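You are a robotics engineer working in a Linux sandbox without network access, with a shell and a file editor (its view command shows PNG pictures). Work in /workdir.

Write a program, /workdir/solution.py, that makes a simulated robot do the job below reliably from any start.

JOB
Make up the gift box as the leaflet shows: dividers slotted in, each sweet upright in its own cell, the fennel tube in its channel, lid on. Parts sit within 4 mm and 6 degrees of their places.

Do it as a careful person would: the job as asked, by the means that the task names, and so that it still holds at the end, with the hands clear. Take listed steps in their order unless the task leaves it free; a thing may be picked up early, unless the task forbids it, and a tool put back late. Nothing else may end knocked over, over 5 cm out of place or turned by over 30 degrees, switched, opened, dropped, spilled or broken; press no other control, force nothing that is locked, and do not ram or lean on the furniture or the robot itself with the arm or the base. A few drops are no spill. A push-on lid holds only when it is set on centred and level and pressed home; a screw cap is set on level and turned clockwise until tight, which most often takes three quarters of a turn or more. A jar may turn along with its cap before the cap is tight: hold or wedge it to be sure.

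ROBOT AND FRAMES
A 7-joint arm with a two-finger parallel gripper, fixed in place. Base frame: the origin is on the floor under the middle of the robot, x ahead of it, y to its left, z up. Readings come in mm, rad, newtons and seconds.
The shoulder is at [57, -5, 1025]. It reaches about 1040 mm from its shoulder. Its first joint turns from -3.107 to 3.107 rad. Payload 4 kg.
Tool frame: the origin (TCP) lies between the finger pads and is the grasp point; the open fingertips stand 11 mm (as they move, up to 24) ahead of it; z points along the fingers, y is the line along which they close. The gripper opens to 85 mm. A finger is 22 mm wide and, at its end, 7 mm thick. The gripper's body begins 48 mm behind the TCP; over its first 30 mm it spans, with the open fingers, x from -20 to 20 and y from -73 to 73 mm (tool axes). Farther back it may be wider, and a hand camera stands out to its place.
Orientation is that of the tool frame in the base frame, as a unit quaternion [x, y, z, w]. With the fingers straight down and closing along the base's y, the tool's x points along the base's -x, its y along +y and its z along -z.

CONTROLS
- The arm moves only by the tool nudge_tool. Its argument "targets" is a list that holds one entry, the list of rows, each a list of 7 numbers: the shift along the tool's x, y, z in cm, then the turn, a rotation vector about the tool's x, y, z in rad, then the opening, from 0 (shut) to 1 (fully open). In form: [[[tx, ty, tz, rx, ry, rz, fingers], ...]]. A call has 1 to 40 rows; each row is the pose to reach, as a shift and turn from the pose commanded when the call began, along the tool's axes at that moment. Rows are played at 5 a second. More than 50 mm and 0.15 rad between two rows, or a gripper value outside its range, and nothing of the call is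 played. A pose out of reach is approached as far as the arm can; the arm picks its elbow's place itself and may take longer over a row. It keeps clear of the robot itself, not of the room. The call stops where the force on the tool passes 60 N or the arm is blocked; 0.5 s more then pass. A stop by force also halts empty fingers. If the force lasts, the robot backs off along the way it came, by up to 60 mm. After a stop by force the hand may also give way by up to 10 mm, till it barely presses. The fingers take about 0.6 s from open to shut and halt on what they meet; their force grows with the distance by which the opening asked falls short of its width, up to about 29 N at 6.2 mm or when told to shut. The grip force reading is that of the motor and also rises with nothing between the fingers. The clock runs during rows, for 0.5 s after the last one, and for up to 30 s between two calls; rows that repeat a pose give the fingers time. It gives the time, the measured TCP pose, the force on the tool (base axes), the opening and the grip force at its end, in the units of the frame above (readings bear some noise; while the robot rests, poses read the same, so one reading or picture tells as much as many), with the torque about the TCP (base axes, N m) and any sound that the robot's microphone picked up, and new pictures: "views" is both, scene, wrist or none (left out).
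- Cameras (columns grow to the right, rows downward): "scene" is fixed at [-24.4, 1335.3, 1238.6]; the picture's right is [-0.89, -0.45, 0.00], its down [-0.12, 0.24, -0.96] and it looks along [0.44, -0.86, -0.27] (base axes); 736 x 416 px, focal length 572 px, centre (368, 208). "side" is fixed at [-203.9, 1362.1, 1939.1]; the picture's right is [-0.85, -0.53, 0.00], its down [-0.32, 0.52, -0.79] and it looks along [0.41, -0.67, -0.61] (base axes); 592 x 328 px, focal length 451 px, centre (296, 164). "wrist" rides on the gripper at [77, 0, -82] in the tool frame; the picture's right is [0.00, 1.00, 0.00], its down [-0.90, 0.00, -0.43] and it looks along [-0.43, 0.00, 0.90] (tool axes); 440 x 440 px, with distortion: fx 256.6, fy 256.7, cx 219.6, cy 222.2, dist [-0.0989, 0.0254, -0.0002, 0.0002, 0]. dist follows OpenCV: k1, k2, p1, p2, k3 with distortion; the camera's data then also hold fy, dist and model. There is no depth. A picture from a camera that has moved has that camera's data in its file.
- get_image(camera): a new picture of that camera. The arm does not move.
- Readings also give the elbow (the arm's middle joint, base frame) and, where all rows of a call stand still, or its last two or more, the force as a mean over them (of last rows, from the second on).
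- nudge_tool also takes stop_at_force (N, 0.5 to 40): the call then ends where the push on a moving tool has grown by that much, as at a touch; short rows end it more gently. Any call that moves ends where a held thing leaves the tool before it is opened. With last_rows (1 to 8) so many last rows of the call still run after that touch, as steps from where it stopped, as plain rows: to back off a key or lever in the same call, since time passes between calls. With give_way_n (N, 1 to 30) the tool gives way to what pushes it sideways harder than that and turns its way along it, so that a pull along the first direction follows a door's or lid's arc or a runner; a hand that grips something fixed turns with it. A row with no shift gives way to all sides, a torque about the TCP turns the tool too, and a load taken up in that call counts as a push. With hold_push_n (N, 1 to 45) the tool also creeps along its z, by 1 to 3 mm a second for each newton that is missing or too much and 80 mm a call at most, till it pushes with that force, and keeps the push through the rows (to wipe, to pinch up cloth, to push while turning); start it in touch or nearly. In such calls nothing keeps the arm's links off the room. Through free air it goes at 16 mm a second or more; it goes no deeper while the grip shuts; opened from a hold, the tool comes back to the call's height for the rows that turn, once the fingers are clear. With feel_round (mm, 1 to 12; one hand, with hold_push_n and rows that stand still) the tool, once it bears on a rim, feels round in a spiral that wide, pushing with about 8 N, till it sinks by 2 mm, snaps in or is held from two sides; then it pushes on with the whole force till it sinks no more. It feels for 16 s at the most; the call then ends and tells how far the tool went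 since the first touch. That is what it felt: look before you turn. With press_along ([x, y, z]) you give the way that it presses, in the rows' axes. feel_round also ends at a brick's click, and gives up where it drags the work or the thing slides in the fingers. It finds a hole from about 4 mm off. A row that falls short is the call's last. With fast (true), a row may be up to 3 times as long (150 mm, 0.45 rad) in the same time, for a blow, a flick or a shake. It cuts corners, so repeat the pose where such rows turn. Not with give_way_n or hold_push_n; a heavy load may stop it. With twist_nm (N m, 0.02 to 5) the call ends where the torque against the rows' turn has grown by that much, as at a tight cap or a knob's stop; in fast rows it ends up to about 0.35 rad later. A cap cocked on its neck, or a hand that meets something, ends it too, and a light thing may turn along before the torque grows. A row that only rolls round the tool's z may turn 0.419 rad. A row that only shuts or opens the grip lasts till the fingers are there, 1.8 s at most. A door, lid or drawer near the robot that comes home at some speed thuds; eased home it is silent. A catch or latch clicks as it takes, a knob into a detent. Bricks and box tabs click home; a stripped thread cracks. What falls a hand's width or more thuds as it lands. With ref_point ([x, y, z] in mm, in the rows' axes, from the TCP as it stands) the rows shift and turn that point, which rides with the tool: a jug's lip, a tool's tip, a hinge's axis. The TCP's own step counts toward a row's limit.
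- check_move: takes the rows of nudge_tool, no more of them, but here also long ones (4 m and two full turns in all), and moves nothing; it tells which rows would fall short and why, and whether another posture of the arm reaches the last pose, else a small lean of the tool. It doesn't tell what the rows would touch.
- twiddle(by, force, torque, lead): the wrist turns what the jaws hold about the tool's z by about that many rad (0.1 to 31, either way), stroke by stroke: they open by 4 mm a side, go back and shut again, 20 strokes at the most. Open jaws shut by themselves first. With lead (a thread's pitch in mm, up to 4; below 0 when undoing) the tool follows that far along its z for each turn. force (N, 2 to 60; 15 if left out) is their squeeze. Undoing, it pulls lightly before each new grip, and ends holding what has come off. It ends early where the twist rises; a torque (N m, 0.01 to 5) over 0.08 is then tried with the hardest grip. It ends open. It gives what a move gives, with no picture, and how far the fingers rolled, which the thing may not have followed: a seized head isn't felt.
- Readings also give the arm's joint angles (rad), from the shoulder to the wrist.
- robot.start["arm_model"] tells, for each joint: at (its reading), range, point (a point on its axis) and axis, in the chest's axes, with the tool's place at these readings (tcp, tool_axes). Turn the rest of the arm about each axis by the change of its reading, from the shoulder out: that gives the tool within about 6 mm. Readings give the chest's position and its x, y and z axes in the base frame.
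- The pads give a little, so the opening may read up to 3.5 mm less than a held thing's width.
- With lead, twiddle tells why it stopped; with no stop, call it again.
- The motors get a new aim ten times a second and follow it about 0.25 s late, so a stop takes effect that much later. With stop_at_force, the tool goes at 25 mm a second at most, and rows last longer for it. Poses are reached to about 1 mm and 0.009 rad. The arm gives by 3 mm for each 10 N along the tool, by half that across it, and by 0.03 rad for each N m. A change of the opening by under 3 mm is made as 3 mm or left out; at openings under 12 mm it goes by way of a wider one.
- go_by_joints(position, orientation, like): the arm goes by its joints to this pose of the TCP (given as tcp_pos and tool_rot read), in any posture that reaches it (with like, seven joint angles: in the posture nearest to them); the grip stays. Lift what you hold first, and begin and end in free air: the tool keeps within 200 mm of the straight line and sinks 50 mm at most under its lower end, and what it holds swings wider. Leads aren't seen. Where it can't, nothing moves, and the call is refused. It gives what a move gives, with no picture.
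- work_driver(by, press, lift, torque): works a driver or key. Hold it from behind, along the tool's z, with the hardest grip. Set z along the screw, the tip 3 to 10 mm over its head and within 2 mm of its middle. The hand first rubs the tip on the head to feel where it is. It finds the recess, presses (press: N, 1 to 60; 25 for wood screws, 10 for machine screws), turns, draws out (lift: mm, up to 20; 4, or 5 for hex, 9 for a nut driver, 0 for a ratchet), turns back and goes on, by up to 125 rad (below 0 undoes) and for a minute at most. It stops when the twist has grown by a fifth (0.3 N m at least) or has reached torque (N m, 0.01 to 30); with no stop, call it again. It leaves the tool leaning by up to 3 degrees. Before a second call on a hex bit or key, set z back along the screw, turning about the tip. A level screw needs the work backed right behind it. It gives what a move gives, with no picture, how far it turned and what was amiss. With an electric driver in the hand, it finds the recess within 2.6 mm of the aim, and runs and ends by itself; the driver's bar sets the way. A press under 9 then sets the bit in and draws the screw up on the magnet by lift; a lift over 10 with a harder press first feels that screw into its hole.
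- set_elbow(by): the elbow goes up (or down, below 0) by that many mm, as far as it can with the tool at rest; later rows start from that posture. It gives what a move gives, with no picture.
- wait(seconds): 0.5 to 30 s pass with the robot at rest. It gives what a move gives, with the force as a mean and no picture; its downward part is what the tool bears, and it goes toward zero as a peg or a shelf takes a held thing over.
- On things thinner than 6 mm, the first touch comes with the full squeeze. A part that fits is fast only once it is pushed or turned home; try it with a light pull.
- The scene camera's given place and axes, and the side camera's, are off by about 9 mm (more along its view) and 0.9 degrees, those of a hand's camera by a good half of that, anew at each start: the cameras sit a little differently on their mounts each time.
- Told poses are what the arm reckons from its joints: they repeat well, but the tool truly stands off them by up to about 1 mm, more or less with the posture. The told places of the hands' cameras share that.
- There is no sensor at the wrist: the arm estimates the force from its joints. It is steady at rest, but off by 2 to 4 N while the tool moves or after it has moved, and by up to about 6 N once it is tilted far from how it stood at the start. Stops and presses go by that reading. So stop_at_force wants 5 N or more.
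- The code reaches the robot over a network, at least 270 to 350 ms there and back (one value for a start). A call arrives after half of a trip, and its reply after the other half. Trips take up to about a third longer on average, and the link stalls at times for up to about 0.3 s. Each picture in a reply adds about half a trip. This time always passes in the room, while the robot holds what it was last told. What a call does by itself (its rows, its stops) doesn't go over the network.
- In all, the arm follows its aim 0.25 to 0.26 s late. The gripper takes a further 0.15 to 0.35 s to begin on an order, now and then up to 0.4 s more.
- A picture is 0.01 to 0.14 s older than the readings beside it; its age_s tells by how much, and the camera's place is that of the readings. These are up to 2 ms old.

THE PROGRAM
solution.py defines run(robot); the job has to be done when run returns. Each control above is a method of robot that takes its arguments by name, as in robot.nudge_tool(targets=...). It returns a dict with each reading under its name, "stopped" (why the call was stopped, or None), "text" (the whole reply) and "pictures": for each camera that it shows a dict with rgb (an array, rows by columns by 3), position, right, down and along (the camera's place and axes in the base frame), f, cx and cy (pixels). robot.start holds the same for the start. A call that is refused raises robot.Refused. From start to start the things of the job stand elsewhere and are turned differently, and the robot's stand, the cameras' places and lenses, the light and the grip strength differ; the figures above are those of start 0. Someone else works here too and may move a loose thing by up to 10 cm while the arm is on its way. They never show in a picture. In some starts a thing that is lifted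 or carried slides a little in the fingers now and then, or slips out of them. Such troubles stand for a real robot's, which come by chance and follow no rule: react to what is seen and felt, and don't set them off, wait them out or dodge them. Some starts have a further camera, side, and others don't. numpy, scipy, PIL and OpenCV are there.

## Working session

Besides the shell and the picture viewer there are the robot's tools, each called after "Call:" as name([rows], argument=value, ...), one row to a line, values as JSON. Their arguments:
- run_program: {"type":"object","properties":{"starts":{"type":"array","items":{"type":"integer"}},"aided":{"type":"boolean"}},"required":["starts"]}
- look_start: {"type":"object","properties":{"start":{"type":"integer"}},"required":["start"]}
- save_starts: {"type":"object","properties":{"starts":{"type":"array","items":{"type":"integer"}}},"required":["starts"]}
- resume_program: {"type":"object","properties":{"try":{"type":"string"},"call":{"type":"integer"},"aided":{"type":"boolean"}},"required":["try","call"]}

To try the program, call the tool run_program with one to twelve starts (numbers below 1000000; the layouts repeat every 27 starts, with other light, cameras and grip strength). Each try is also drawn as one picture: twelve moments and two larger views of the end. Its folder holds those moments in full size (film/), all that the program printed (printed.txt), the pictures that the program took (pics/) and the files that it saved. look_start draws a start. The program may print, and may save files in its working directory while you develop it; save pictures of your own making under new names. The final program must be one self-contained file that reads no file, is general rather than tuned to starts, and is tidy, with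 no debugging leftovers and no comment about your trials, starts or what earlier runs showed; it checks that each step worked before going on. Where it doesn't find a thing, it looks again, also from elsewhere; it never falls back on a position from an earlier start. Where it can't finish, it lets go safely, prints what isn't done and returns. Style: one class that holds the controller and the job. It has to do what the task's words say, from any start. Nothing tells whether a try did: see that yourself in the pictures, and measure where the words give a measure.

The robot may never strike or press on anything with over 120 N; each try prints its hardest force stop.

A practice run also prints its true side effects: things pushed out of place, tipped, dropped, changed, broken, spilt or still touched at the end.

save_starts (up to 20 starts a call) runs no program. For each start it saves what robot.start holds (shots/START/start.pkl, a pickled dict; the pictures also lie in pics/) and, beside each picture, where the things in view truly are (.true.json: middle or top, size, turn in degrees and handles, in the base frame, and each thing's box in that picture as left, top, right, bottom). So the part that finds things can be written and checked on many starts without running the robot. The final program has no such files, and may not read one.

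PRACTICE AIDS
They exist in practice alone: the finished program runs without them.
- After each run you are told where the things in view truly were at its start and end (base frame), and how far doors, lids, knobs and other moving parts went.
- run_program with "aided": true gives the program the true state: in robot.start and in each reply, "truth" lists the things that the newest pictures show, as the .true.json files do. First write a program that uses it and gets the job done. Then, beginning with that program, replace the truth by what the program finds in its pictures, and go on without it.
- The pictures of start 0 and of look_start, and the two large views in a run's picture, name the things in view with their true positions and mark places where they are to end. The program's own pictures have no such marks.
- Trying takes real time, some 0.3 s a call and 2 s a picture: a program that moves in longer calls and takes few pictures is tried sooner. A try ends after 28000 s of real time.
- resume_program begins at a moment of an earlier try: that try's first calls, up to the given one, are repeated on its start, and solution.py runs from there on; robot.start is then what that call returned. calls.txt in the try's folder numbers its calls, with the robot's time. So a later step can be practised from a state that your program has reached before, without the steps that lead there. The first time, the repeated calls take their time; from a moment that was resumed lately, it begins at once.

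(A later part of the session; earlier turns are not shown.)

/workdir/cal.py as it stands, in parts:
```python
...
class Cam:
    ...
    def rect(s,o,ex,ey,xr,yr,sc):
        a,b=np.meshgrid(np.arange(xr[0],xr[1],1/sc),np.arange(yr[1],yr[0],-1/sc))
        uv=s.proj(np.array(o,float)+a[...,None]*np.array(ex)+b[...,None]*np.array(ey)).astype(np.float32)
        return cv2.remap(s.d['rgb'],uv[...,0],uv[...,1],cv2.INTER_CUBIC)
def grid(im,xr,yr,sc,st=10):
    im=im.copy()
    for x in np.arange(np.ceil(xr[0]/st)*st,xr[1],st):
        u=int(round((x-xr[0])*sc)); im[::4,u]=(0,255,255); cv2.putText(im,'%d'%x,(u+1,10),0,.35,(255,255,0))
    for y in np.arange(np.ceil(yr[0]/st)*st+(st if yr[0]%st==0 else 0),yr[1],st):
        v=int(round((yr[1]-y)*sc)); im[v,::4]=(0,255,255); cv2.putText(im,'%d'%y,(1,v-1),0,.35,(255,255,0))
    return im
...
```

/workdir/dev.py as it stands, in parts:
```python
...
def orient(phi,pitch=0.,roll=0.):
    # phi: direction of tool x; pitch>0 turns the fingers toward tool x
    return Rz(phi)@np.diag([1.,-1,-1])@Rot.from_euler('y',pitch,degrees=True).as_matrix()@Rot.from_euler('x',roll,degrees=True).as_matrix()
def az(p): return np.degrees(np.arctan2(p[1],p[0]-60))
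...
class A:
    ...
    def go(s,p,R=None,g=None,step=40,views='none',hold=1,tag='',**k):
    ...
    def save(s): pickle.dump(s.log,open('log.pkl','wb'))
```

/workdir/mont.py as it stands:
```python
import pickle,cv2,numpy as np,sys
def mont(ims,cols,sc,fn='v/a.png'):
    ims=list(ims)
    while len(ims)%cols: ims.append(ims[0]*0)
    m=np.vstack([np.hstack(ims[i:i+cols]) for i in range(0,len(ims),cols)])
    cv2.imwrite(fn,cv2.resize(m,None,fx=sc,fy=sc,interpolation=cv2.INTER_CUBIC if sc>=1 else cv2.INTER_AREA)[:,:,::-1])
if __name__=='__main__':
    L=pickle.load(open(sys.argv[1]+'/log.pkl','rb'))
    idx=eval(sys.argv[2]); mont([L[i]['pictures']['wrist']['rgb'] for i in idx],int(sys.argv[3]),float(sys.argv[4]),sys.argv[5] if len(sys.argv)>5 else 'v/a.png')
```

View /workdir/v/a.png

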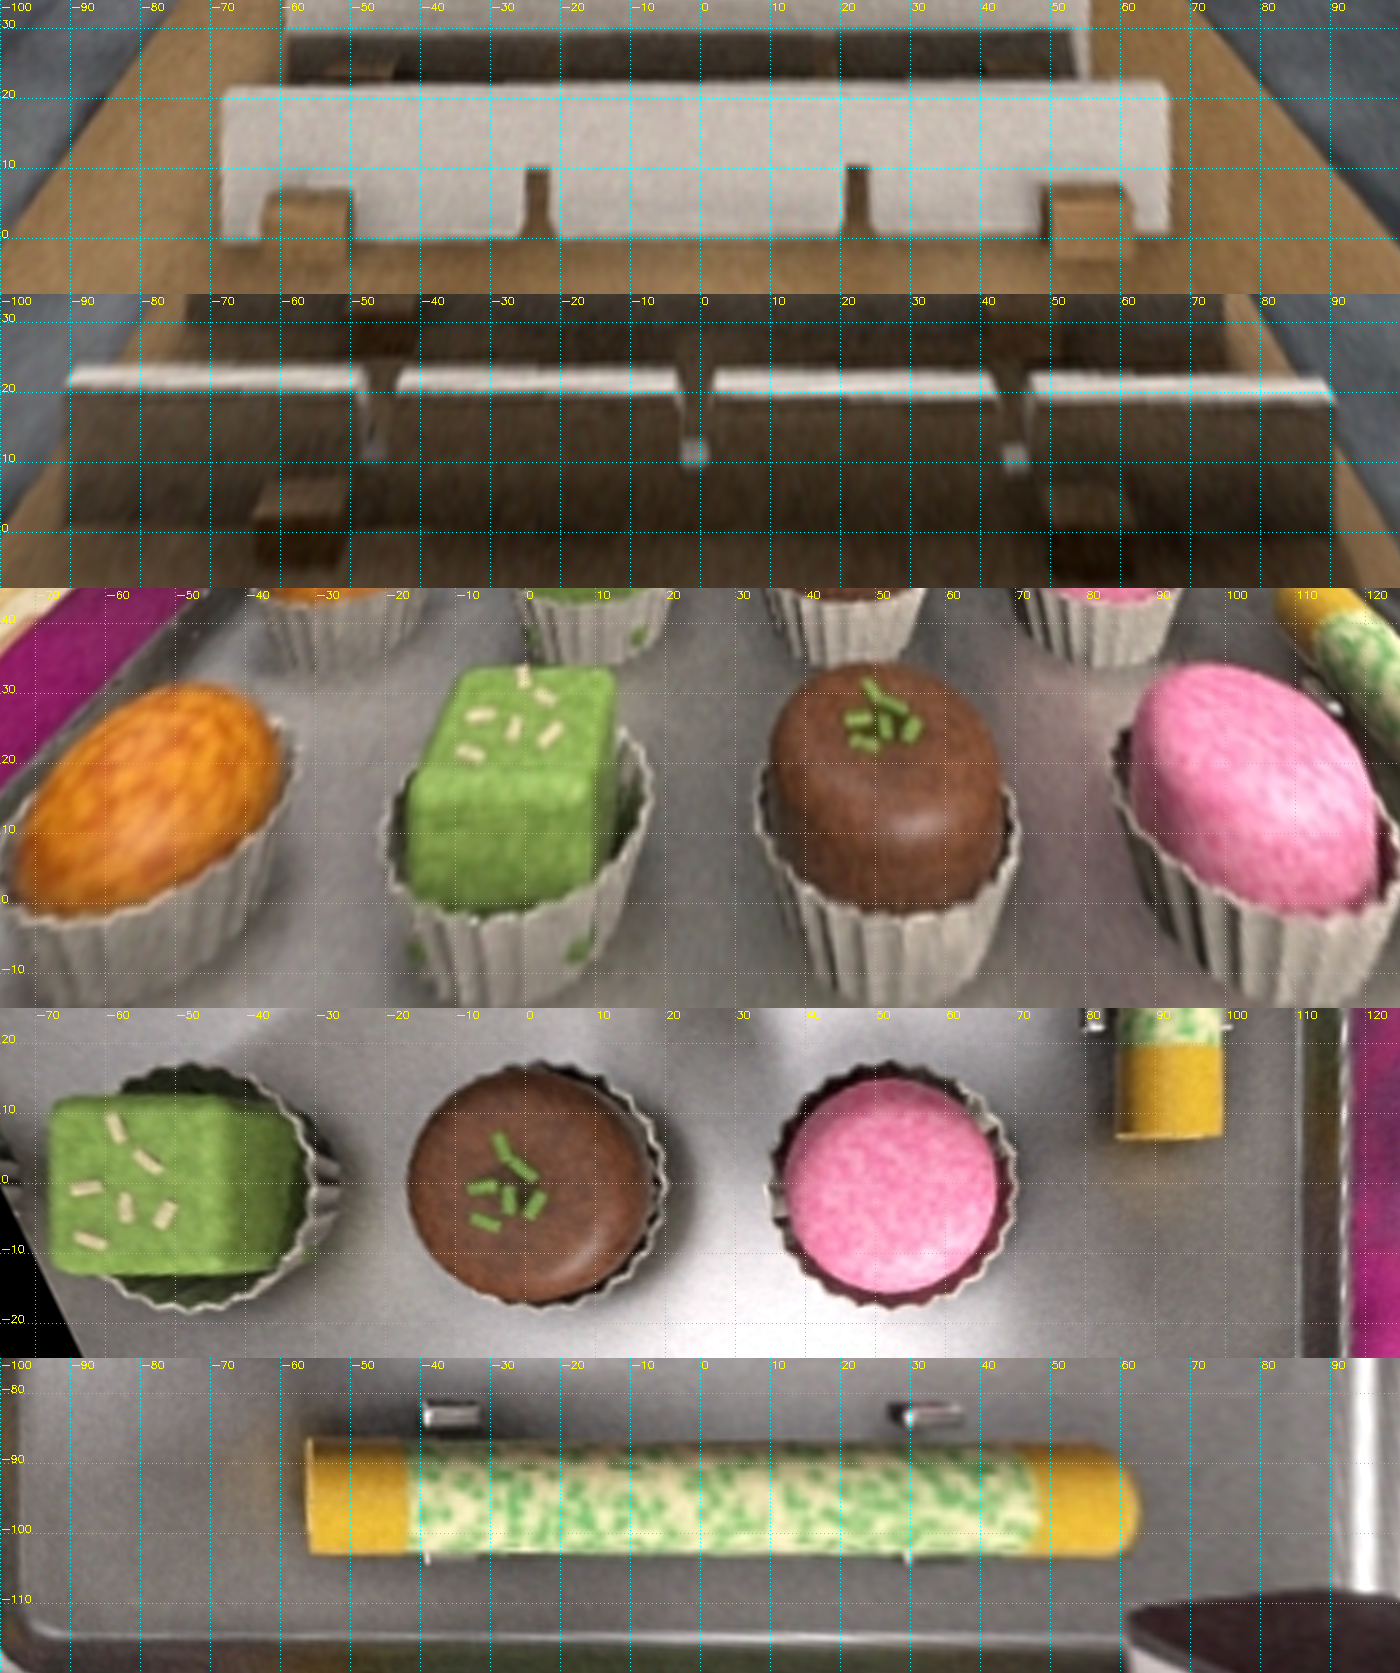

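```bash
cd /workdir; cat >> dev.py <<'E'
def tip(w): return 11+np.sqrt(57.5**2-(37-(85-w)/2)**2)-44
E
cat > main.py <<'E'
def run(robot):
    a=A(robot); a.v=False
    R=orient(-6)
    a.go([550,-160,900],R,views='wrist')
    T=a.o['truth']
    def grip(w):
        o=a.go(a.cp,g=w/85,hold=4)
        return '%.0f>%.1f/%.1f'%(w,o['gripper_width'],o['finger_force'])
    for i,zt,ws in ((8,783,(38,35,32,29,26)),(11,783,(38,35,32,29,26,23,20)),(14,783,(38,35,32,29,26)),(7,772,(41,38,35,32,29)),(13,787,(38,35,32,29,26,23))):
        c=np.array(T[i]['centre'])
        a.go([c[0],c[1],850],R,g=46/85,hold=3)
        a.go([c[0],c[1],zt+23.5],R,step=15,hold=2)
        print(T[i]['name'],zt,a.p,[grip(w) for w in ws])
        a.go(a.cp+[0,0,30],step=10,views='wrist')
        print('  lifted',a.o['gripper_width'],a.o['finger_force'],a.o['truth'][i])
        a.go(a.cp-[0,0,30],step=10)
        grip(46)
        a.go(a.cp+[0,0,45])
    # touch the box floor
    a.go([600,70,860],R,g=0,hold=4)
    a.v=True
    a.go([600,70,797],R)
    a.go([600,70,775],R,step=1,stop_at_force=6)
    print(a.p,a.o['text'])
    a.go(a.cp,hold=3); print(a.p)
    a.go(a.cp+[0,0,5]); print(a.p)
    a.go(a.cp+[0,0,60])
    a.save()
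E
cat dev.py main.py > solution.py
```

```text
(no output)
```

Call:
run_program(starts=[6], aided=true)

```text
start 6: the program ran to its end; ended at 131 s after 65 calls; force stops 0; side effects: none; picture: runs/005_start6/film.png
truly, at the start (base frame, mm): open gift box middle [602.0, 78.0, 777.0], turned 5.0 degrees; long divider middle [614.0, 358.0, 778.0], turned 2.0 degrees; long divider middle [615.0, 333.0, 778.0], turned 2.0 degrees; short divider middle [616.0, 308.0, 778.0], turned 2.0 degrees; short divider middle [617.0, 283.0, 778.0], turned 2.0 degrees; short divider middle [618.0, 258.0, 778.0], turned 2.0 degrees; gift box lid middle [608.0, 481.0, 786.0], turned -88.0 degrees; orange laddu middle [502.0, -92.0, 778.0], turned -96.0 degrees; orange laddu middle [495.0, -156.0, 778.0], turned -96.0 degrees; orange laddu middle [488.0, -219.0, 778.0], turned -96.0 degrees; pistachio barfi middle [553.0, -98.0, 778.0], turned -96.0 degrees; pistachio barfi middle [547.0, -161.0, 778.0], turned -96.0 degrees; pistachio barfi middle [540.0, -225.0, 778.0], turned -96.0 degrees; brown peda middle [605.0, -103.0, 778.0], turned -96.0 degrees; brown peda middle [598.0, -167.0, 778.0], turned -96.0 degrees; brown peda middle [591.0, -230.0, 778.0], turned -96.0 degrees
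truly, at the end (base frame, mm): open gift box middle [602.0, 78.0, 777.0], turned 5.0 degrees; long divider middle [614.0, 358.0, 778.0], turned 2.0 degrees; long divider middle [615.0, 333.0, 778.0], turned 2.0 degrees; short divider middle [616.0, 308.0, 778.0], turned 2.0 degrees; short divider middle [617.0, 283.0, 778.0], turned 2.0 degrees; short divider middle [618.0, 258.0, 778.0], turned 2.0 degrees; gift box lid middle [608.0, 481.0, 786.0], turned -88.0 degrees; orange laddu middle [502.0, -92.0, 778.0], turned -96.0 degrees; orange laddu middle [495.0, -155.0, 778.0], turned -96.0 degrees; orange laddu middle [488.0, -219.0, 778.0], turned -96.0 degrees; pistachio barfi middle [553.0, -98.0, 778.0], turned -96.0 degrees; pistachio barfi middle [547.0, -161.0, 778.0], turned -96.0 degrees; pistachio barfi middle [540.0, -225.0, 778.0], turned -96.0 degrees; brown peda middle [605.0, -103.0, 778.0], turned -96.0 degrees; brown peda middle [597.0, -167.0, 778.0], turned -96.0 degrees; brown peda middle [591.0, -230.0, 778.0], turned -96.0 degrees
46.0, -161.0, 808.0], 'size': [36.0, 35.0, 28.0], 'yaw': -96.0, 'tilt': 0, 'foot_top_z': [794.0, 822.0]}
brown peda 783 [ 598.2 -166.9  806.5] ['38>38.1/0.0', '35>35.3/0.0', '32>33.2/2.3', '29>33.2/12.8', '26>33.2/24.1']
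  lifted 33.2 24.2 {'name': 'brown peda', 'centre': [598.0, -167.0, 808.0], 'size': [36.0, 35.0, 28.0], 'yaw': -96.0, 'tilt': 0, 'foot_top_z': [794.0, 822.0]}
orange laddu 772 [501.6 -92.  795.7] ['41>40.9/0.2', '38>38.1/0.2', '35>35.7/1.1', '32>34.6/8.6', '29>34.3/13.4']
  lifted 34.3 13.3 {'name': 'orange laddu', 'centre': [502.0, -92.0, 808.0], 'size': [36.0, 35.0, 28.0], 'yaw': -96.0, 'tilt': 0, 'foot_top_z': [794.0, 822.0]}
brown peda 787 [ 604.9 -103.3  811. ] ['38>38.1/0.1', '35>35.3/0.0', '32>31.8/0.0', '29>29.0/0.0', '26>26.2/0.3', '23>23.1/3.4']
  lifted 21.3 0.0 {'name': 'brown peda', 'centre': [605.0, -103.0, 778.0], 'size': [36.0, 35.0, 28.0], 'yaw': -96.0, 'tilt': 0, 'foot_top_z': [764.0, 792.0]}
 go [600.  70. 797.] err [-0.4 -0.5 -0.1] [ 0.002 -0.     0.001] None 122.7 [-0.8, 0.6, -1.3] w 0.0 19.7 [0.017, 0.829, -0.19, 1.464, 0.183, 0.864, -0.37] []
 go [600.  70. 775.] err [ 0.3  0.  13. ] [ 0.002 -0.002  0.001] stopped in row 14: the force on the tool changed by as much as was asked; the commanded pose now lies on the row's line, as far along as the tool got 126.3 [-0.5, 1.6, -0.9] w 0.0 19.9 [0.019, 0.845, -0.185, 1.468, 0.185, 0.845, -0.372] []
[600.3  70.  788. ] time: 126.3
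tcp_pos: [600.3, 70.0, 788.0]
tool_rot: [0.999, -0.052, 0.001, -0.001]
ft_force: [-0.5, 1.6, -0.9]
ft_torque: [-0.1, -0.35, 0.16]
gripper_width: 0.0
finger_force: 19.9
joint angles: [0.019, 0.845, -0.185, 1.468, 0.185, 0.845, -0.372]
elbow: [374.0, 1.2, 1305.2]
joints allow a turn about the tool's z of: [3.491, -4.014]
chest position: [-0.3, -0.1, 1024.9]
chest axes: [[1.0, 0.0, 0.0], [0.0, 1.0, 0.0], [0.0, 0.0, 1.0]]
stopped in row 14: the force on the tool changed by as much as was asked; the commanded pose now lies on the row's line, as far along as the tool got
 go [600.3  70.  788. ] err [0.1 0.  0. ] [0. 0. 0.] None 128.0 [-0.6, 1.5, -0.9] w 0.0 19.4 [0.019, 0.845, -0.185, 1.468, 0.185, 0.843, -0.372] []
[600.4  70.  788. ]
 go [600.3  70.  793. ] err [-0.4 -0.2  0. ] [-0.  0. -0.] None 129.2 [-1.0, 1.2, -1.5] w 0.0 19.4 [0.019, 0.836, -0.187, 1.468, 0.183, 0.853, -0.372] []
[599.9  69.8 793. ]
 go [600.3  70.  853. ] err [0.2 0.1 0.2] [-0.  0. -0.] None 130.7 [-0.3, 0.0, -2.9] w 0.0 19.3 [0.012, 0.749, -0.199, 1.415, 0.161, 0.99, -0.354] []
```

```bash
cd /workdir; head -4 runs/005_start6/printed.txt | cut -c1-250; python3 mont.py runs/005_start6 "[1,2,3,4]" 4 1
```

```text
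orange laddu 783 [ 494.7 -155.4  806.6] ['38>38.1/0.1', '35>35.3/0.0', '32>33.6/1.2', '29>32.5/9.0', '26>31.8/15.6']
  lifted 31.8 15.3 {'name': 'orange laddu', 'centre': [494.0, -155.0, 808.0], 'size': [36.0, 35.0, 28.0], 'yaw': -96.0, 'tilt': 0, 'foot_top_z': [794.0, 822.0]}
pistachio barfi 783 [ 546.8 -161.4  806.7] ['38>38.1/0.1', '35>34.6/0.1', '32>33.6/2.7', '29>33.6/12.8', '26>33.6/24.0', '23>33.6/23.7', '20>33.6/23.8']
  lifted 33.6 24.5 {'name': 'pistachio barfi', 'centre': [546.0, -161.0, 808.0], 'size': [36.0, 35.0, 28.0], 'yaw': -96.0, 'tilt': 0, 'foot_top_z': [794.0, 822.0]}
```

View /workdir/v/a.png

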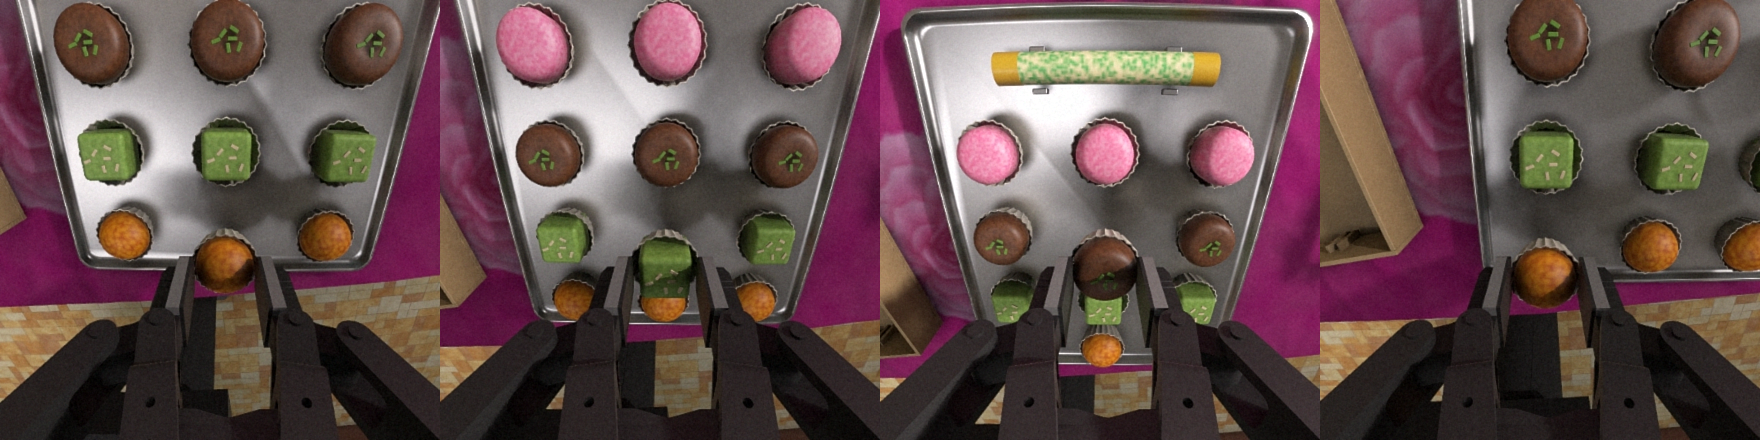

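```bash
cd /workdir; cat > t.py <<'E'
from cal import *
from mont import mont
L=pickle.load(open('runs/004_start6/log.pkl','rb')); he=np.load('he_004_start6.npy')
ims=[grid(l['pictures']['wrist']['rgb'][::-1][::-1],(0,440),(-440,0),1,40)[220:] for l in (L[9],L[20],L[21],L[22])]
D=pickle.load(open('shots/2/start.pkl','rb')); d=D['pictures']['scene']; c=Cam(d)
p=np.array(D['tcp_pos'])
h=grid(c.rect(p,[-1,0,0],[0,0,1],(-220,220),(-30,190),2),(-220,220),(-30,190),2,20)
m=np.vstack([np.hstack(ims[:2]),np.hstack(ims[2:]),h])
cv2.imwrite('v/a.png',cv2.resize((255*(m/255.)**.7).astype(np.uint8),None,fx=1.3,fy=1.3)[:,:,::-1])
E
python3 t.py
```

```text
(no output)
```

View /workdir/v/a.png

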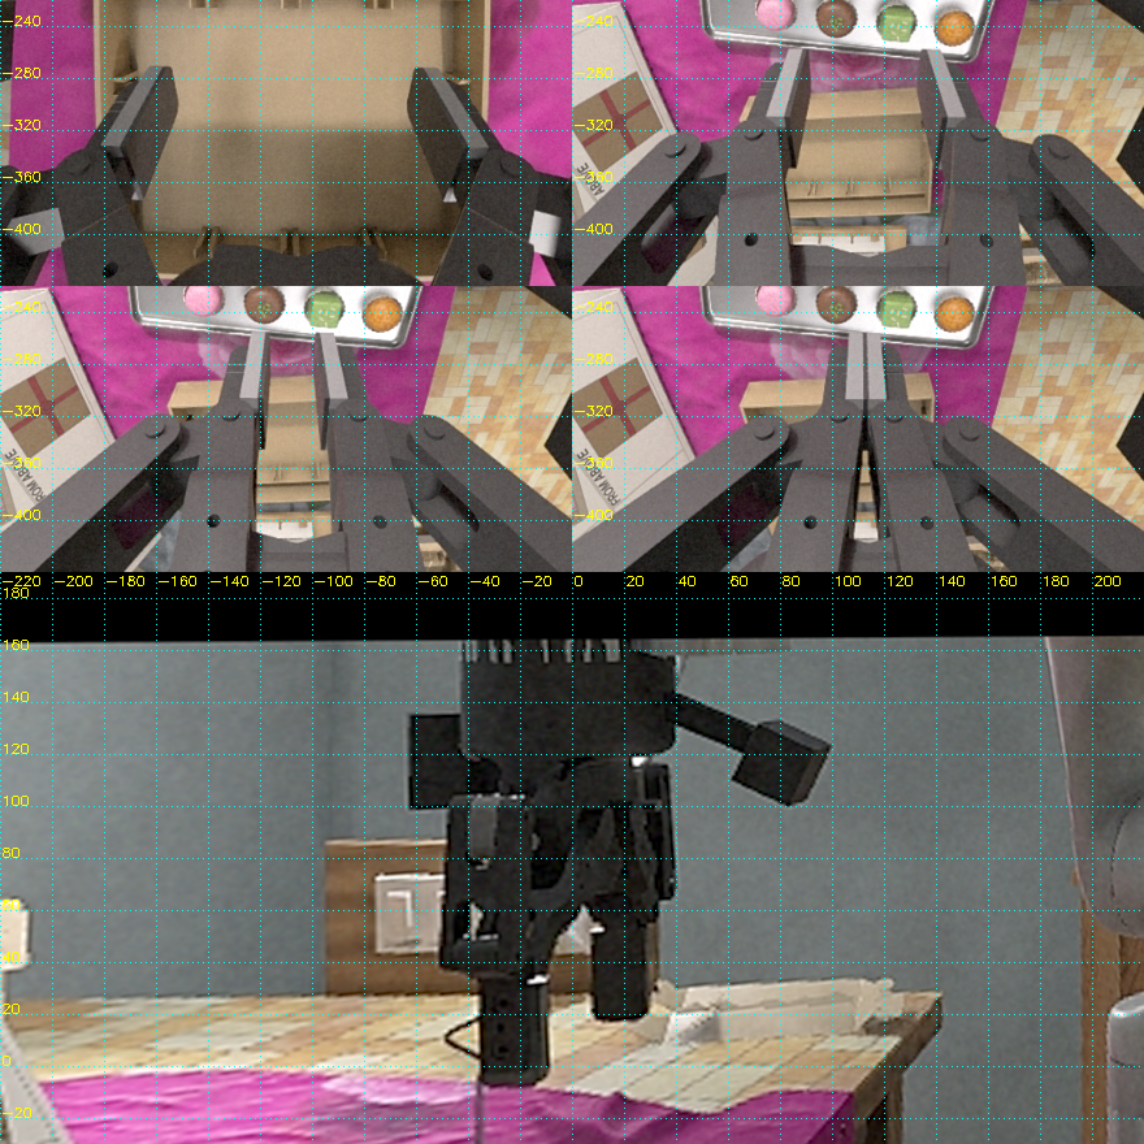

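```bash
cd /workdir; cat >> dev.py <<'E'
def reach(p,R): return np.linalg.norm(np.array(p)-310*R[:,2]-[60,0,1025])
def lookpose(at,phi,dist,pitch=0,row=140):
    for pt in range(int(pitch),60,3):
        R=orient(phi,pt); a=np.radians(25.4)+np.arctan((row-222)/256)
        p=np.array(at,float)-R@np.array([-np.sin(a),0,np.cos(a)])*dist-R@np.array([77,0,-82.])
        if reach(p,R)<712: break
    return p,R
E
cat > main.py <<'E'
def run(robot):
    a=A(robot); a.v=False
    for y in (-100,180,480):
        a.go([485,y,1053],orient(0,25),views='wrist',tag='survey',hold=2)
    def T(i): return a.o['truth'][i]
    def lk(at,phi,dist,pitch,tag,**k):
        p,R=lookpose(at,phi,dist,pitch,**k); a.go(p,R,views='wrist',tag=tag,hold=2)
    lk(T(6)['centre'],az(T(6)['centre']),260,20,'lid')
    lk(T(3)['centre'],T(3)['yaw'],230,15,'rack')
    lk(T(3)['centre'],T(3)['yaw'],160,15,'rack',row=190)
    a.go(a.cp+[0,0,50],views='wrist',tag='rack')
    for d in (70,0,-70):
        c=np.array(T(0)['centre'])+[0,0,18]
        lk(c,az(c)+d,245,20,'box')
    c=np.array(T(0)['centre'])+[0,0,18]; y=az(c)+(T(0)['yaw']-az(c)+45)%90-45
    lk(c,y,170,10,'box',row=190)
    a.go(a.cp+[0,0,50],views='wrist',tag='box')
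    c=np.array(T(14)['centre'])
    lk(c,0,270,20,'tray')
    lk(c,0,160,10,'tray',row=200)
    lk(c+[70,0,0],0,160,20,'tray',row=200)
    a.save()
E
cat dev.py main.py > solution.py
```

```text
(no output)
```

Call:
run_program(starts=[1,3,5,8,10,11,12,13,18,22], aided=true)

```text
start 1: the program ran to its end; ended at 45 s after 15 calls; force stops 0; side effects: none; picture: runs/006_start1/film.png
truly, at the start (base frame, mm): open gift box middle [656.0, 86.0, 777.0], turned 83.0 degrees; long divider middle [641.0, 357.0, 778.0], turned -11.0 degrees; long divider middle [636.0, 332.0, 778.0], turned -11.0 degrees; short divider middle [631.0, 308.0, 778.0], turned -11.0 degrees; short divider middle [626.0, 283.0, 778.0], turned -11.0 degrees; short divider middle [621.0, 259.0, 778.0], turned -11.0 degrees; gift box lid middle [640.0, 524.0, 785.0], turned -9.0 degrees; orange laddu middle [543.0, -126.0, 778.0], turned -80.0 degrees; orange laddu middle [553.0, -189.0, 778.0], turned -80.0 degrees; orange laddu middle [564.0, -252.0, 778.0], turned -80.0 degrees; pistachio barfi middle [594.0, -117.0, 778.0], turned -80.0 degrees; pistachio barfi middle [604.0, -180.0, 778.0], turned -80.0 degrees; pistachio barfi middle [615.0, -243.0, 778.0], turned -80.0 degrees; brown peda middle [645.0, -108.0, 778.0], turned -80.0 degrees; brown peda middle [656.0, -172.0, 778.0], turned -80.0 degrees; brown peda middle [666.0, -235.0, 778.0], turned -80.0 degrees
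truly, at the end (base frame, mm): open gift box middle [656.0, 86.0, 777.0], turned 83.0 degrees; long divider middle [641.0, 357.0, 778.0], turned -11.0 degrees; long divider middle [636.0, 332.0, 778.0], turned -11.0 degrees; short divider middle [631.0, 308.0, 778.0], turned -11.0 degrees; short divider middle [626.0, 283.0, 778.0], turned -11.0 degrees; short divider middle [621.0, 259.0, 778.0], turned -11.0 degrees; gift box lid middle [640.0, 524.0, 785.0], turned -9.0 degrees; orange laddu middle [543.0, -126.0, 778.0], turned -80.0 degrees; orange laddu middle [553.0, -189.0, 778.0], turned -80.0 degrees; orange laddu middle [564.0, -252.0, 778.0], turned -80.0 degrees; pistachio barfi middle [594.0, -117.0, 778.0], turned -80.0 degrees; pistachio barfi middle [604.0, -180.0, 778.0], turned -80.0 degrees; pistachio barfi middle [615.0, -243.0, 778.0], turned -80.0 degrees; brown peda middle [645.0, -108.0, 778.0], turned -80.0 degrees; brown peda middle [656.0, -172.0, 778.0], turned -80.0 degrees; brown peda middle [666.0, -235.0, 778.0], turned -80.0 degrees

start 3: the program ran to its end; ended at 46 s after 15 calls; force stops 0; side effects: none; picture: runs/006_start3/film.png
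truly, at the start (base frame, mm): open gift box middle [707.0, 164.0, 777.0], turned 84.0 degrees; long divider middle [663.0, 422.0, 778.0], turned 0.0 degrees; long divider middle [663.0, 397.0, 778.0], turned 0.0 degrees; short divider middle [663.0, 372.0, 778.0], turned 0.0 degrees; short divider middle [663.0, 347.0, 778.0], turned 0.0 degrees; short divider middle [663.0, 322.0, 778.0], turned 0.0 degrees; gift box lid middle [709.0, 563.0, 786.0], turned -76.0 degrees; orange laddu middle [600.0, -55.0, 778.0], turned -94.0 degrees; orange laddu middle [596.0, -119.0, 778.0], turned -94.0 degrees; orange laddu middle [592.0, -183.0, 778.0], turned -94.0 degrees; pistachio barfi middle [652.0, -59.0, 778.0], turned -94.0 degrees; pistachio barfi middle [648.0, -122.0, 778.0], turned -94.0 degrees; pistachio barfi middle [643.0, -186.0, 778.0], turned -94.0 degrees; brown peda middle [704.0, -62.0, 778.0], turned -94.0 degrees; brown peda middle [700.0, -126.0, 778.0], turned -94.0 degrees; brown peda middle [695.0, -190.0, 778.0], turned -94.0 degrees
truly, at the end (base frame, mm): open gift box middle [707.0, 164.0, 777.0], turned 84.0 degrees; long divider middle [663.0, 422.0, 778.0], turned 0.0 degrees; long divider middle [663.0, 397.0, 778.0], turned 0.0 degrees; short divider middle [663.0, 372.0, 778.0], turned 0.0 degrees; short divider middle [663.0, 347.0, 778.0], turned 0.0 degrees; short divider middle [663.0, 322.0, 778.0], turned 0.0 degrees; gift box lid middle [709.0, 563.0, 786.0], turned -76.0 degrees; orange laddu middle [600.0, -55.0, 778.0], turned -94.0 degrees; orange laddu middle [596.0, -119.0, 778.0], turned -94.0 degrees; orange laddu middle [592.0, -183.0, 778.0], turned -94.0 degrees; pistachio barfi middle [652.0, -59.0, 778.0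], turned -94.0 degrees; pistachio barfi middle [648.0, -122.0, 778.0], turned -94.0 degrees; pistachio barfi middle [643.0, -186.0, 778.0], turned -94.0 degrees; brown peda middle [704.0, -62.0, 778.0], turned -94.0 degrees; brown peda middle [700.0, -126.0, 778.0], turned -94.0 degrees; brown peda middle [695.0, -190.0, 778.0], turned -94.0 degrees

start 5: the program ran to its end; ended at 46 s after 15 calls; force stops 0; side effects: none; picture: runs/006_start5/film.png
truly, at the start (base frame, mm): open gift box middle [585.0, 91.0, 777.0], turned -66.0 degrees; long divider middle [575.0, 362.0, 778.0], turned 1.0 degrees; long divider middle [575.0, 337.0, 778.0], turned 1.0 degrees; short divider middle [575.0, 312.0, 778.0], turned 1.0 degrees; short divider middle [576.0, 287.0, 778.0], turned 1.0 degrees; short divider middle [576.0, 262.0, 778.0], turned 1.0 degrees; gift box lid middle [532.0, 541.0, 785.0], turned 93.0 degrees; orange laddu middle [492.0, -105.0, 778.0], turned 166.0 degrees; orange laddu middle [501.0, -185.0, 778.0], turned -93.0 degrees; orange laddu middle [498.0, -249.0, 778.0], turned -93.0 degrees; pistachio barfi middle [556.0, -124.0, 778.0], turned -93.0 degrees; pistachio barfi middle [553.0, -188.0, 778.0], turned -93.0 degrees; pistachio barfi middle [550.0, -252.0, 778.0], turned -93.0 degrees; brown peda middle [608.0, -127.0, 778.0], turned -93.0 degrees; brown peda middle [605.0, -191.0, 778.0], turned -93.0 degrees; brown peda middle [605.0, -240.0, 778.0], turned 179.0 degrees
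truly, at the end (base frame, mm): open gift box middle [585.0, 91.0, 777.0], turned -66.0 degrees; long divider middle [575.0, 362.0, 778.0], turned 1.0 degrees; long divider middle [575.0, 337.0, 778.0], turned 1.0 degrees; short divider middle [575.0, 312.0, 778.0], turned 1.0 degrees; short divider middle [576.0, 287.0, 778.0], turned 1.0 degrees; short divider middle [576.0, 262.0, 778.0], turned 1.0 degrees; gift box lid middle [532.0, 541.0, 785.0], turned 93.0 degrees; orange laddu middle [492.0, -105.0, 778.0], turned 166.0 degrees; orange laddu middle [501.0, -185.0, 778.0], turned -93.0 degrees; orange laddu middle [498.0, -249.0, 778.0], turned -93.0 degrees; pistachio barfi middle [556.0, -124.0, 778.0], turned -93.0 degrees; pistachio barfi middle [553.0, -188.0, 778.0], turned -93.0 degrees; pistachio barfi middle [550.0, -252.0, 778.0], turned -93.0 degrees; brown peda middle [608.0, -127.0, 778.0], turned -93.0 degrees; brown peda middle [605.0, -191.0, 778.0], turned -93.0 degrees; brown peda middle [605.0, -240.0, 778.0], turned 179.0 degrees

start 8: the program ran to its end; ended at 46 s after 15 calls; force stops 0; side effects: none; picture: runs/006_start8/film.png
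truly, at the start (base frame, mm): open gift box middle [727.0, 141.0, 777.0], turned 115.0 degrees; long divider middle [657.0, 420.0, 778.0], turned 1.0 degrees; long divider middle [657.0, 395.0, 778.0], turned 1.0 degrees; short divider middle [657.0, 370.0, 778.0], turned 1.0 degrees; short divider middle [658.0, 345.0, 778.0], turned 1.0 degrees; short divider middle [658.0, 320.0, 778.0], turned 1.0 degrees; gift box lid middle [674.0, 603.0, 786.0], turned 22.0 degrees; orange laddu middle [594.0, -58.0, 778.0], turned -91.0 degrees; orange laddu middle [592.0, -122.0, 778.0], turned -91.0 degrees; orange laddu middle [591.0, -186.0, 778.0], turned -91.0 degrees; pistachio barfi middle [646.0, -59.0, 778.0], turned -91.0 degrees; pistachio barfi middle [644.0, -123.0, 778.0], turned -91.0 degrees; pistachio barfi middle [643.0, -187.0, 778.0], turned -91.0 degrees; brown peda middle [698.0, -60.0, 778.0], turned -91.0 degrees; brown peda middle [696.0, -124.0, 778.0], turned -91.0 degrees; brown peda middle [695.0, -188.0, 778.0], turned -91.0 degrees
truly, at the end (base frame, mm): open gift box middle [727.0, 141.0, 777.0], turned 115.0 degrees; long divider middle [657.0, 420.0, 778.0], turned 1.0 degrees; long divider middle [657.0, 395.0, 778.0], turned 1.0 degrees; short divider middle [657.0, 370.0, 778.0], turned 1.0 degrees; short divider middle [658.0, 345.0, 778.0], turned 1.0 degrees; short divider middle [658.0, 320.0, 778.0], turned 1.0 degrees; gift box lid middle [674.0, 603.0, 786.0], turned 22.0 degrees; orange laddu middle [594.0, -58.0, 778.0], turned -91.0 degrees; orange laddu middle [592.0, -122.0, 778.0], turned -91.0 degrees; orange laddu middle [591.0, -186.0, 778.0], turned -91.0 degrees; pistachio barfi middle [646.0, -59.0, 778.0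], turned -91.0 degrees; pistachio barfi middle [644.0, -123.0, 778.0], turned -91.0 degrees; pistachio barfi middle [643.0, -187.0, 778.0], turned -91.0 degrees; brown peda middle [698.0, -60.0, 778.0], turned -91.0 degrees; brown peda middle [696.0, -124.0, 778.0], turned -91.0 degrees; brown peda middle [695.0, -188.0, 778.0], turned -91.0 degrees

start 10: the program ran to its end; ended at 46 s after 15 calls; force stops 0; side effects: none; picture: runs/006_start10/film.png
truly, at the start (base frame, mm): open gift box middle [545.0, 98.0, 777.0], turned 68.0 degrees; long divider middle [520.0, 370.0, 778.0], turned 0.0 degrees; long divider middle [520.0, 345.0, 778.0], turned 0.0 degrees; short divider middle [520.0, 320.0, 778.0], turned 0.0 degrees; short divider middle [520.0, 295.0, 778.0], turned 0.0 degrees; short divider middle [520.0, 270.0, 778.0], turned 0.0 degrees; gift box lid middle [545.0, 536.0, 786.0], turned 16.0 degrees; orange laddu middle [446.0, -134.0, 778.0], turned -85.0 degrees; orange laddu middle [452.0, -198.0, 778.0], turned -85.0 degrees; orange laddu middle [457.0, -261.0, 778.0], turned -85.0 degrees; pistachio barfi middle [498.0, -129.0, 778.0], turned -85.0 degrees; pistachio barfi middle [504.0, -193.0, 778.0], turned -85.0 degrees; pistachio barfi middle [509.0, -257.0, 778.0], turned -85.0 degrees; brown peda middle [550.0, -125.0, 778.0], turned -85.0 degrees; brown peda middle [555.0, -189.0, 778.0], turned -85.0 degrees; brown peda middle [561.0, -252.0, 778.0], turned -85.0 degrees
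truly, at the end (base frame, mm): open gift box middle [545.0, 98.0, 777.0], turned 68.0 degrees; long divider middle [520.0, 370.0, 778.0], turned 0.0 degrees; long divider middle [520.0, 345.0, 778.0], turned 0.0 degrees; short divider middle [520.0, 320.0, 778.0], turned 0.0 degrees; short divider middle [520.0, 295.0, 778.0], turned 0.0 degrees; short divider middle [520.0, 270.0, 778.0], turned 0.0 degrees; gift box lid middle [545.0, 536.0, 786.0], turned 16.0 degrees; orange laddu middle [446.0, -134.0, 778.0], turned -85.0 degrees; orange laddu middle [452.0, -198.0, 778.0], turned -85.0 degrees; orange laddu middle [457.0, -261.0, 778.0], turned -85.0 degrees; pistachio barfi middle [498.0, -129.0, 778.0], turned -85.0 degrees; pistachio barfi middle [504.0, -193.0, 778.0], turned -85.0 degrees; pistachio barfi middle [509.0, -257.0, 778.0], turned -85.0 degrees; brown peda middle [550.0, -125.0, 778.0], turned -85.0 degrees; brown peda middle [555.0, -189.0, 778.0], turned -85.0 degrees; brown peda middle [561.0, -252.0, 778.0], turned -85.0 degrees

start 11: the program ran to its end; ended at 49 s after 15 calls; force stops 0; side effects: none; picture: runs/006_start11/film.png
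truly, at the start (base frame, mm): open gift box middle [545.0, 227.0, 777.0], turned -39.0 degrees; long divider middle [570.0, 516.0, 778.0], turned 6.0 degrees; long divider middle [572.0, 491.0, 778.0], turned 6.0 degrees; short divider middle [575.0, 466.0, 778.0], turned 6.0 degrees; short divider middle [578.0, 441.0, 778.0], turned 6.0 degrees; short divider middle [580.0, 416.0, 778.0], turned 6.0 degrees; gift box lid middle [542.0, 717.0, 785.0], turned 5.0 degrees; orange laddu middle [459.0, 42.0, 778.0], turned -96.0 degrees; orange laddu middle [453.0, -22.0, 778.0], turned -96.0 degrees; orange laddu middle [447.0, -85.0, 778.0], turned -96.0 degrees; pistachio barfi middle [511.0, 37.0, 778.0], turned -96.0 degrees; pistachio barfi middle [505.0, -27.0, 778.0], turned -96.0 degrees; pistachio barfi middle [499.0, -90.0, 778.0], turned -96.0 degrees; brown peda middle [563.0, 32.0, 778.0], turned -96.0 degrees; brown peda middle [557.0, -32.0, 778.0], turned -96.0 degrees; brown peda middle [551.0, -95.0, 778.0], turned -96.0 degrees
truly, at the end (base frame, mm): open gift box middle [545.0, 227.0, 777.0], turned -39.0 degrees; long divider middle [570.0, 516.0, 778.0], turned 6.0 degrees; long divider middle [572.0, 491.0, 778.0], turned 6.0 degrees; short divider middle [575.0, 466.0, 778.0], turned 6.0 degrees; short divider middle [578.0, 441.0, 778.0], turned 6.0 degrees; short divider middle [580.0, 416.0, 778.0], turned 6.0 degrees; gift box lid middle [542.0, 717.0, 785.0], turned 5.0 degrees; orange laddu middle [459.0, 42.0, 778.0], turned -96.0 degrees; orange laddu middle [453.0, -22.0, 778.0], turned -96.0 degrees; orange laddu middle [447.0, -85.0, 778.0], turned -96.0 degrees; pistachio barfi middle [511.0, 37.0, 778.0], turned -96.0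 degrees; pistachio barfi middle [505.0, -27.0, 778.0], turned -96.0 degrees; pistachio barfi middle [499.0, -90.0, 778.0], turned -96.0 degrees; brown peda middle [563.0, 32.0, 778.0], turned -96.0 degrees; brown peda middle [557.0, -32.0, 778.0], turned -96.0 degrees; brown peda middle [551.0, -95.0, 778.0], turned -96.0 degrees

start 12: the program ran to its end; ended at 45 s after 15 calls; force stops 0; side effects: none; picture: runs/006_start12/film.png
truly, at the start (base frame, mm): open gift box middle [676.0, 106.0, 777.0], turned -85.0 degrees; long divider middle [693.0, 359.0, 778.0], turned -4.0 degrees; long divider middle [691.0, 334.0, 778.0], turned -4.0 degrees; short divider middle [690.0, 309.0, 778.0], turned -4.0 degrees; short divider middle [688.0, 284.0, 778.0], turned -4.0 degrees; short divider middle [686.0, 259.0, 778.0], turned -4.0 degrees; gift box lid middle [708.0, 491.0, 786.0], turned 4.0 degrees; orange laddu middle [594.0, -98.0, 778.0], turned -88.0 degrees; orange laddu middle [596.0, -162.0, 778.0], turned -88.0 degrees; orange laddu middle [598.0, -226.0, 778.0], turned -88.0 degrees; pistachio barfi middle [646.0, -96.0, 778.0], turned -88.0 degrees; pistachio barfi middle [648.0, -160.0, 778.0], turned -88.0 degrees; pistachio barfi middle [650.0, -224.0, 778.0], turned -88.0 degrees; brown peda middle [698.0, -95.0, 778.0], turned -88.0 degrees; brown peda middle [700.0, -159.0, 778.0], turned -88.0 degrees; brown peda middle [702.0, -223.0, 778.0], turned -88.0 degrees
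truly, at the end (base frame, mm): open gift box middle [676.0, 106.0, 777.0], turned -85.0 degrees; long divider middle [693.0, 359.0, 778.0], turned -4.0 degrees; long divider middle [691.0, 334.0, 778.0], turned -4.0 degrees; short divider middle [690.0, 309.0, 778.0], turned -4.0 degrees; short divider middle [688.0, 284.0, 778.0], turned -4.0 degrees; short divider middle [686.0, 259.0, 778.0], turned -4.0 degrees; gift box lid middle [708.0, 491.0, 786.0], turned 4.0 degrees; orange laddu middle [594.0, -98.0, 778.0], turned -88.0 degrees; orange laddu middle [596.0, -162.0, 778.0], turned -88.0 degrees; orange laddu middle [598.0, -226.0, 778.0], turned -88.0 degrees; pistachio barfi middle [646.0, -96.0, 778.0], turned -88.0 degrees; pistachio barfi middle [648.0, -160.0, 778.0], turned -88.0 degrees; pistachio barfi middle [650.0, -224.0, 778.0], turned -88.0 degrees; brown peda middle [698.0, -95.0, 778.0], turned -88.0 degrees; brown peda middle [700.0, -159.0, 778.0], turned -88.0 degrees; brown peda middle [702.0, -223.0, 778.0], turned -88.0 degrees

start 13: the program ran to its end; ended at 46 s after 15 calls; force stops 0; side effects: none; picture: runs/006_start13/film.png
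truly, at the start (base frame, mm): open gift box middle [589.0, 186.0, 777.0], turned 121.0 degrees; long divider middle [560.0, 458.0, 778.0], turned 7.0 degrees; long divider middle [563.0, 433.0, 778.0], turned 7.0 degrees; short divider middle [566.0, 408.0, 778.0], turned 7.0 degrees; short divider middle [569.0, 383.0, 778.0], turned 7.0 degrees; short divider middle [571.0, 358.0, 778.0], turned 7.0 degrees; gift box lid middle [552.0, 640.0, 786.0], turned 107.0 degrees; orange laddu middle [447.0, -8.0, 778.0], turned -88.0 degrees; orange laddu middle [449.0, -72.0, 778.0], turned -88.0 degrees; orange laddu middle [451.0, -136.0, 778.0], turned -88.0 degrees; pistachio barfi middle [499.0, -6.0, 778.0], turned -88.0 degrees; pistachio barfi middle [501.0, -70.0, 778.0], turned -88.0 degrees; pistachio barfi middle [503.0, -134.0, 778.0], turned -88.0 degrees; brown peda middle [551.0, -5.0, 778.0], turned -88.0 degrees; brown peda middle [553.0, -69.0, 778.0], turned -88.0 degrees; brown peda middle [555.0, -133.0, 778.0], turned -88.0 degrees
truly, at the end (base frame, mm): open gift box middle [589.0, 186.0, 777.0], turned 121.0 degrees; long divider middle [560.0, 458.0, 778.0], turned 7.0 degrees; long divider middle [563.0, 433.0, 778.0], turned 7.0 degrees; short divider middle [566.0, 408.0, 778.0], turned 7.0 degrees; short divider middle [569.0, 383.0, 778.0], turned 7.0 degrees; short divider middle [571.0, 358.0, 778.0], turned 7.0 degrees; gift box lid middle [552.0, 640.0, 786.0], turned 107.0 degrees; orange laddu middle [447.0, -8.0, 778.0], turned -88.0 degrees; orange laddu middle [449.0, -72.0, 778.0], turned -88.0 degrees; orange laddu middle [451.0, -136.0, 778.0], turned -88.0 degrees; pistachio barfi middle [499.0, -6.0, 778.0], turned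 -88.0 degrees; pistachio barfi middle [501.0, -70.0, 778.0], turned -88.0 degrees; pistachio barfi middle [503.0, -134.0, 778.0], turned -88.0 degrees; brown peda middle [551.0, -5.0, 778.0], turned -88.0 degrees; brown peda middle [553.0, -69.0, 778.0], turned -88.0 degrees; brown peda middle [555.0, -133.0, 778.0], turned -88.0 degrees

start 18: the program ran to its end; ended at 45 s after 15 calls; force stops 0; side effects: none; picture: runs/006_start18/film.png
truly, at the start (base frame, mm): open gift box middle [632.0, 176.0, 777.0], turned -13.0 degrees; long divider middle [629.0, 464.0, 778.0], turned -1.0 degrees; long divider middle [628.0, 439.0, 778.0], turned -1.0 degrees; short divider middle [628.0, 414.0, 778.0], turned -1.0 degrees; short divider middle [628.0, 389.0, 778.0], turned -1.0 degrees; short divider middle [628.0, 364.0, 778.0], turned -1.0 degrees; gift box lid middle [687.0, 654.0, 785.0], turned 95.0 degrees; orange laddu middle [550.0, -10.0, 778.0], turned -90.0 degrees; orange laddu middle [549.0, -74.0, 778.0], turned -90.0 degrees; orange laddu middle [549.0, -138.0, 778.0], turned -90.0 degrees; pistachio barfi middle [602.0, -11.0, 778.0], turned -90.0 degrees; pistachio barfi middle [601.0, -75.0, 778.0], turned -90.0 degrees; pistachio barfi middle [601.0, -139.0, 778.0], turned -90.0 degrees; brown peda middle [654.0, -11.0, 778.0], turned -90.0 degrees; brown peda middle [653.0, -75.0, 778.0], turned -90.0 degrees; brown peda middle [653.0, -139.0, 778.0], turned -90.0 degrees
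truly, at the end (base frame, mm): open gift box middle [632.0, 176.0, 777.0], turned -13.0 degrees; long divider middle [629.0, 464.0, 778.0], turned -1.0 degrees; long divider middle [628.0, 439.0, 778.0], turned -1.0 degrees; short divider middle [628.0, 414.0, 778.0], turned -1.0 degrees; short divider middle [628.0, 389.0, 778.0], turned -1.0 degrees; short divider middle [628.0, 364.0, 778.0], turned -1.0 degrees; gift box lid middle [687.0, 654.0, 785.0], turned 95.0 degrees; orange laddu middle [550.0, -10.0, 778.0], turned -90.0 degrees; orange laddu middle [549.0, -74.0, 778.0], turned -90.0 degrees; orange laddu middle [549.0, -138.0, 778.0], turned -90.0 degrees; pistachio barfi middle [602.0, -11.0, 778.0], turned -90.0 degrees; pistachio barfi middle [601.0, -75.0, 778.0], turned -90.0 degrees; pistachio barfi middle [601.0, -139.0, 778.0], turned -90.0 degrees; brown peda middle [654.0, -11.0, 778.0], turned -90.0 degrees; brown peda middle [653.0, -75.0, 778.0], turned -90.0 degrees; brown peda middle [653.0, -139.0, 778.0], turned -90.0 degrees

start 22: the program ran to its end; ended at 45 s after 15 calls; force stops 0; side effects: none; picture: runs/006_start22/film.png
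truly, at the start (base frame, mm): open gift box middle [721.0, 197.0, 777.0], turned 157.0 degrees; long divider middle [663.0, 464.0, 778.0], turned 0.0 degrees; long divider middle [663.0, 439.0, 778.0], turned 0.0 degrees; short divider middle [663.0, 414.0, 778.0], turned 0.0 degrees; short divider middle [662.0, 389.0, 778.0], turned 0.0 degrees; short divider middle [662.0, 364.0, 778.0], turned 0.0 degrees; gift box lid middle [696.0, 613.0, 786.0], turned -79.0 degrees; orange laddu middle [598.0, -3.0, 778.0], turned -88.0 degrees; orange laddu middle [600.0, -67.0, 778.0], turned -88.0 degrees; orange laddu middle [602.0, -131.0, 778.0], turned -88.0 degrees; pistachio barfi middle [650.0, -1.0, 778.0], turned -88.0 degrees; pistachio barfi middle [652.0, -65.0, 778.0], turned -88.0 degrees; pistachio barfi middle [654.0, -129.0, 778.0], turned -88.0 degrees; brown peda middle [702.0, 1.0, 778.0], turned -88.0 degrees; brown peda middle [704.0, -63.0, 778.0], turned -88.0 degrees; brown peda middle [706.0, -127.0, 778.0], turned -88.0 degrees
truly, at the end (base frame, mm): open gift box middle [721.0, 197.0, 777.0], turned 157.0 degrees; long divider middle [663.0, 464.0, 778.0], turned 0.0 degrees; long divider middle [663.0, 439.0, 778.0], turned 0.0 degrees; short divider middle [663.0, 414.0, 778.0], turned 0.0 degrees; short divider middle [662.0, 389.0, 778.0], turned 0.0 degrees; short divider middle [662.0, 364.0, 778.0], turned 0.0 degrees; gift box lid middle [696.0, 613.0, 786.0], turned -79.0 degrees; orange laddu middle [598.0, -3.0, 778.0], turned -88.0 degrees; orange laddu middle [600.0, -67.0, 778.0], turned -88.0 degrees; orange laddu middle [602.0, -131.0, 778.0], turned -88.0 degrees; pistachio barfi middle [650.0, -1.0, 778.0], turned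 -88.0 degrees; pistachio barfi middle [652.0, -65.0, 778.0], turned -88.0 degrees; pistachio barfi middle [654.0, -129.0, 778.0], turned -88.0 degrees; brown peda middle [702.0, 1.0, 778.0], turned -88.0 degrees; brown peda middle [704.0, -63.0, 778.0], turned -88.0 degrees; brown peda middle [706.0, -127.0, 778.0], turned -88.0 degrees
```

```bash
cd /workdir; cat > t.py <<'E'
from cal import *
from mont import mont
ims=[]
for s in (1,8,10,11,13,22):
    L=pickle.load(open(f'runs/006_start{s}/log.pkl','rb'))
    ims+=[L[i]['pictures']['wrist']['rgb'] for i in (0,2,3,5,8,10,13)]
mont(ims,7,.6)
E
python3 t.py
```

```text
(no output)
```

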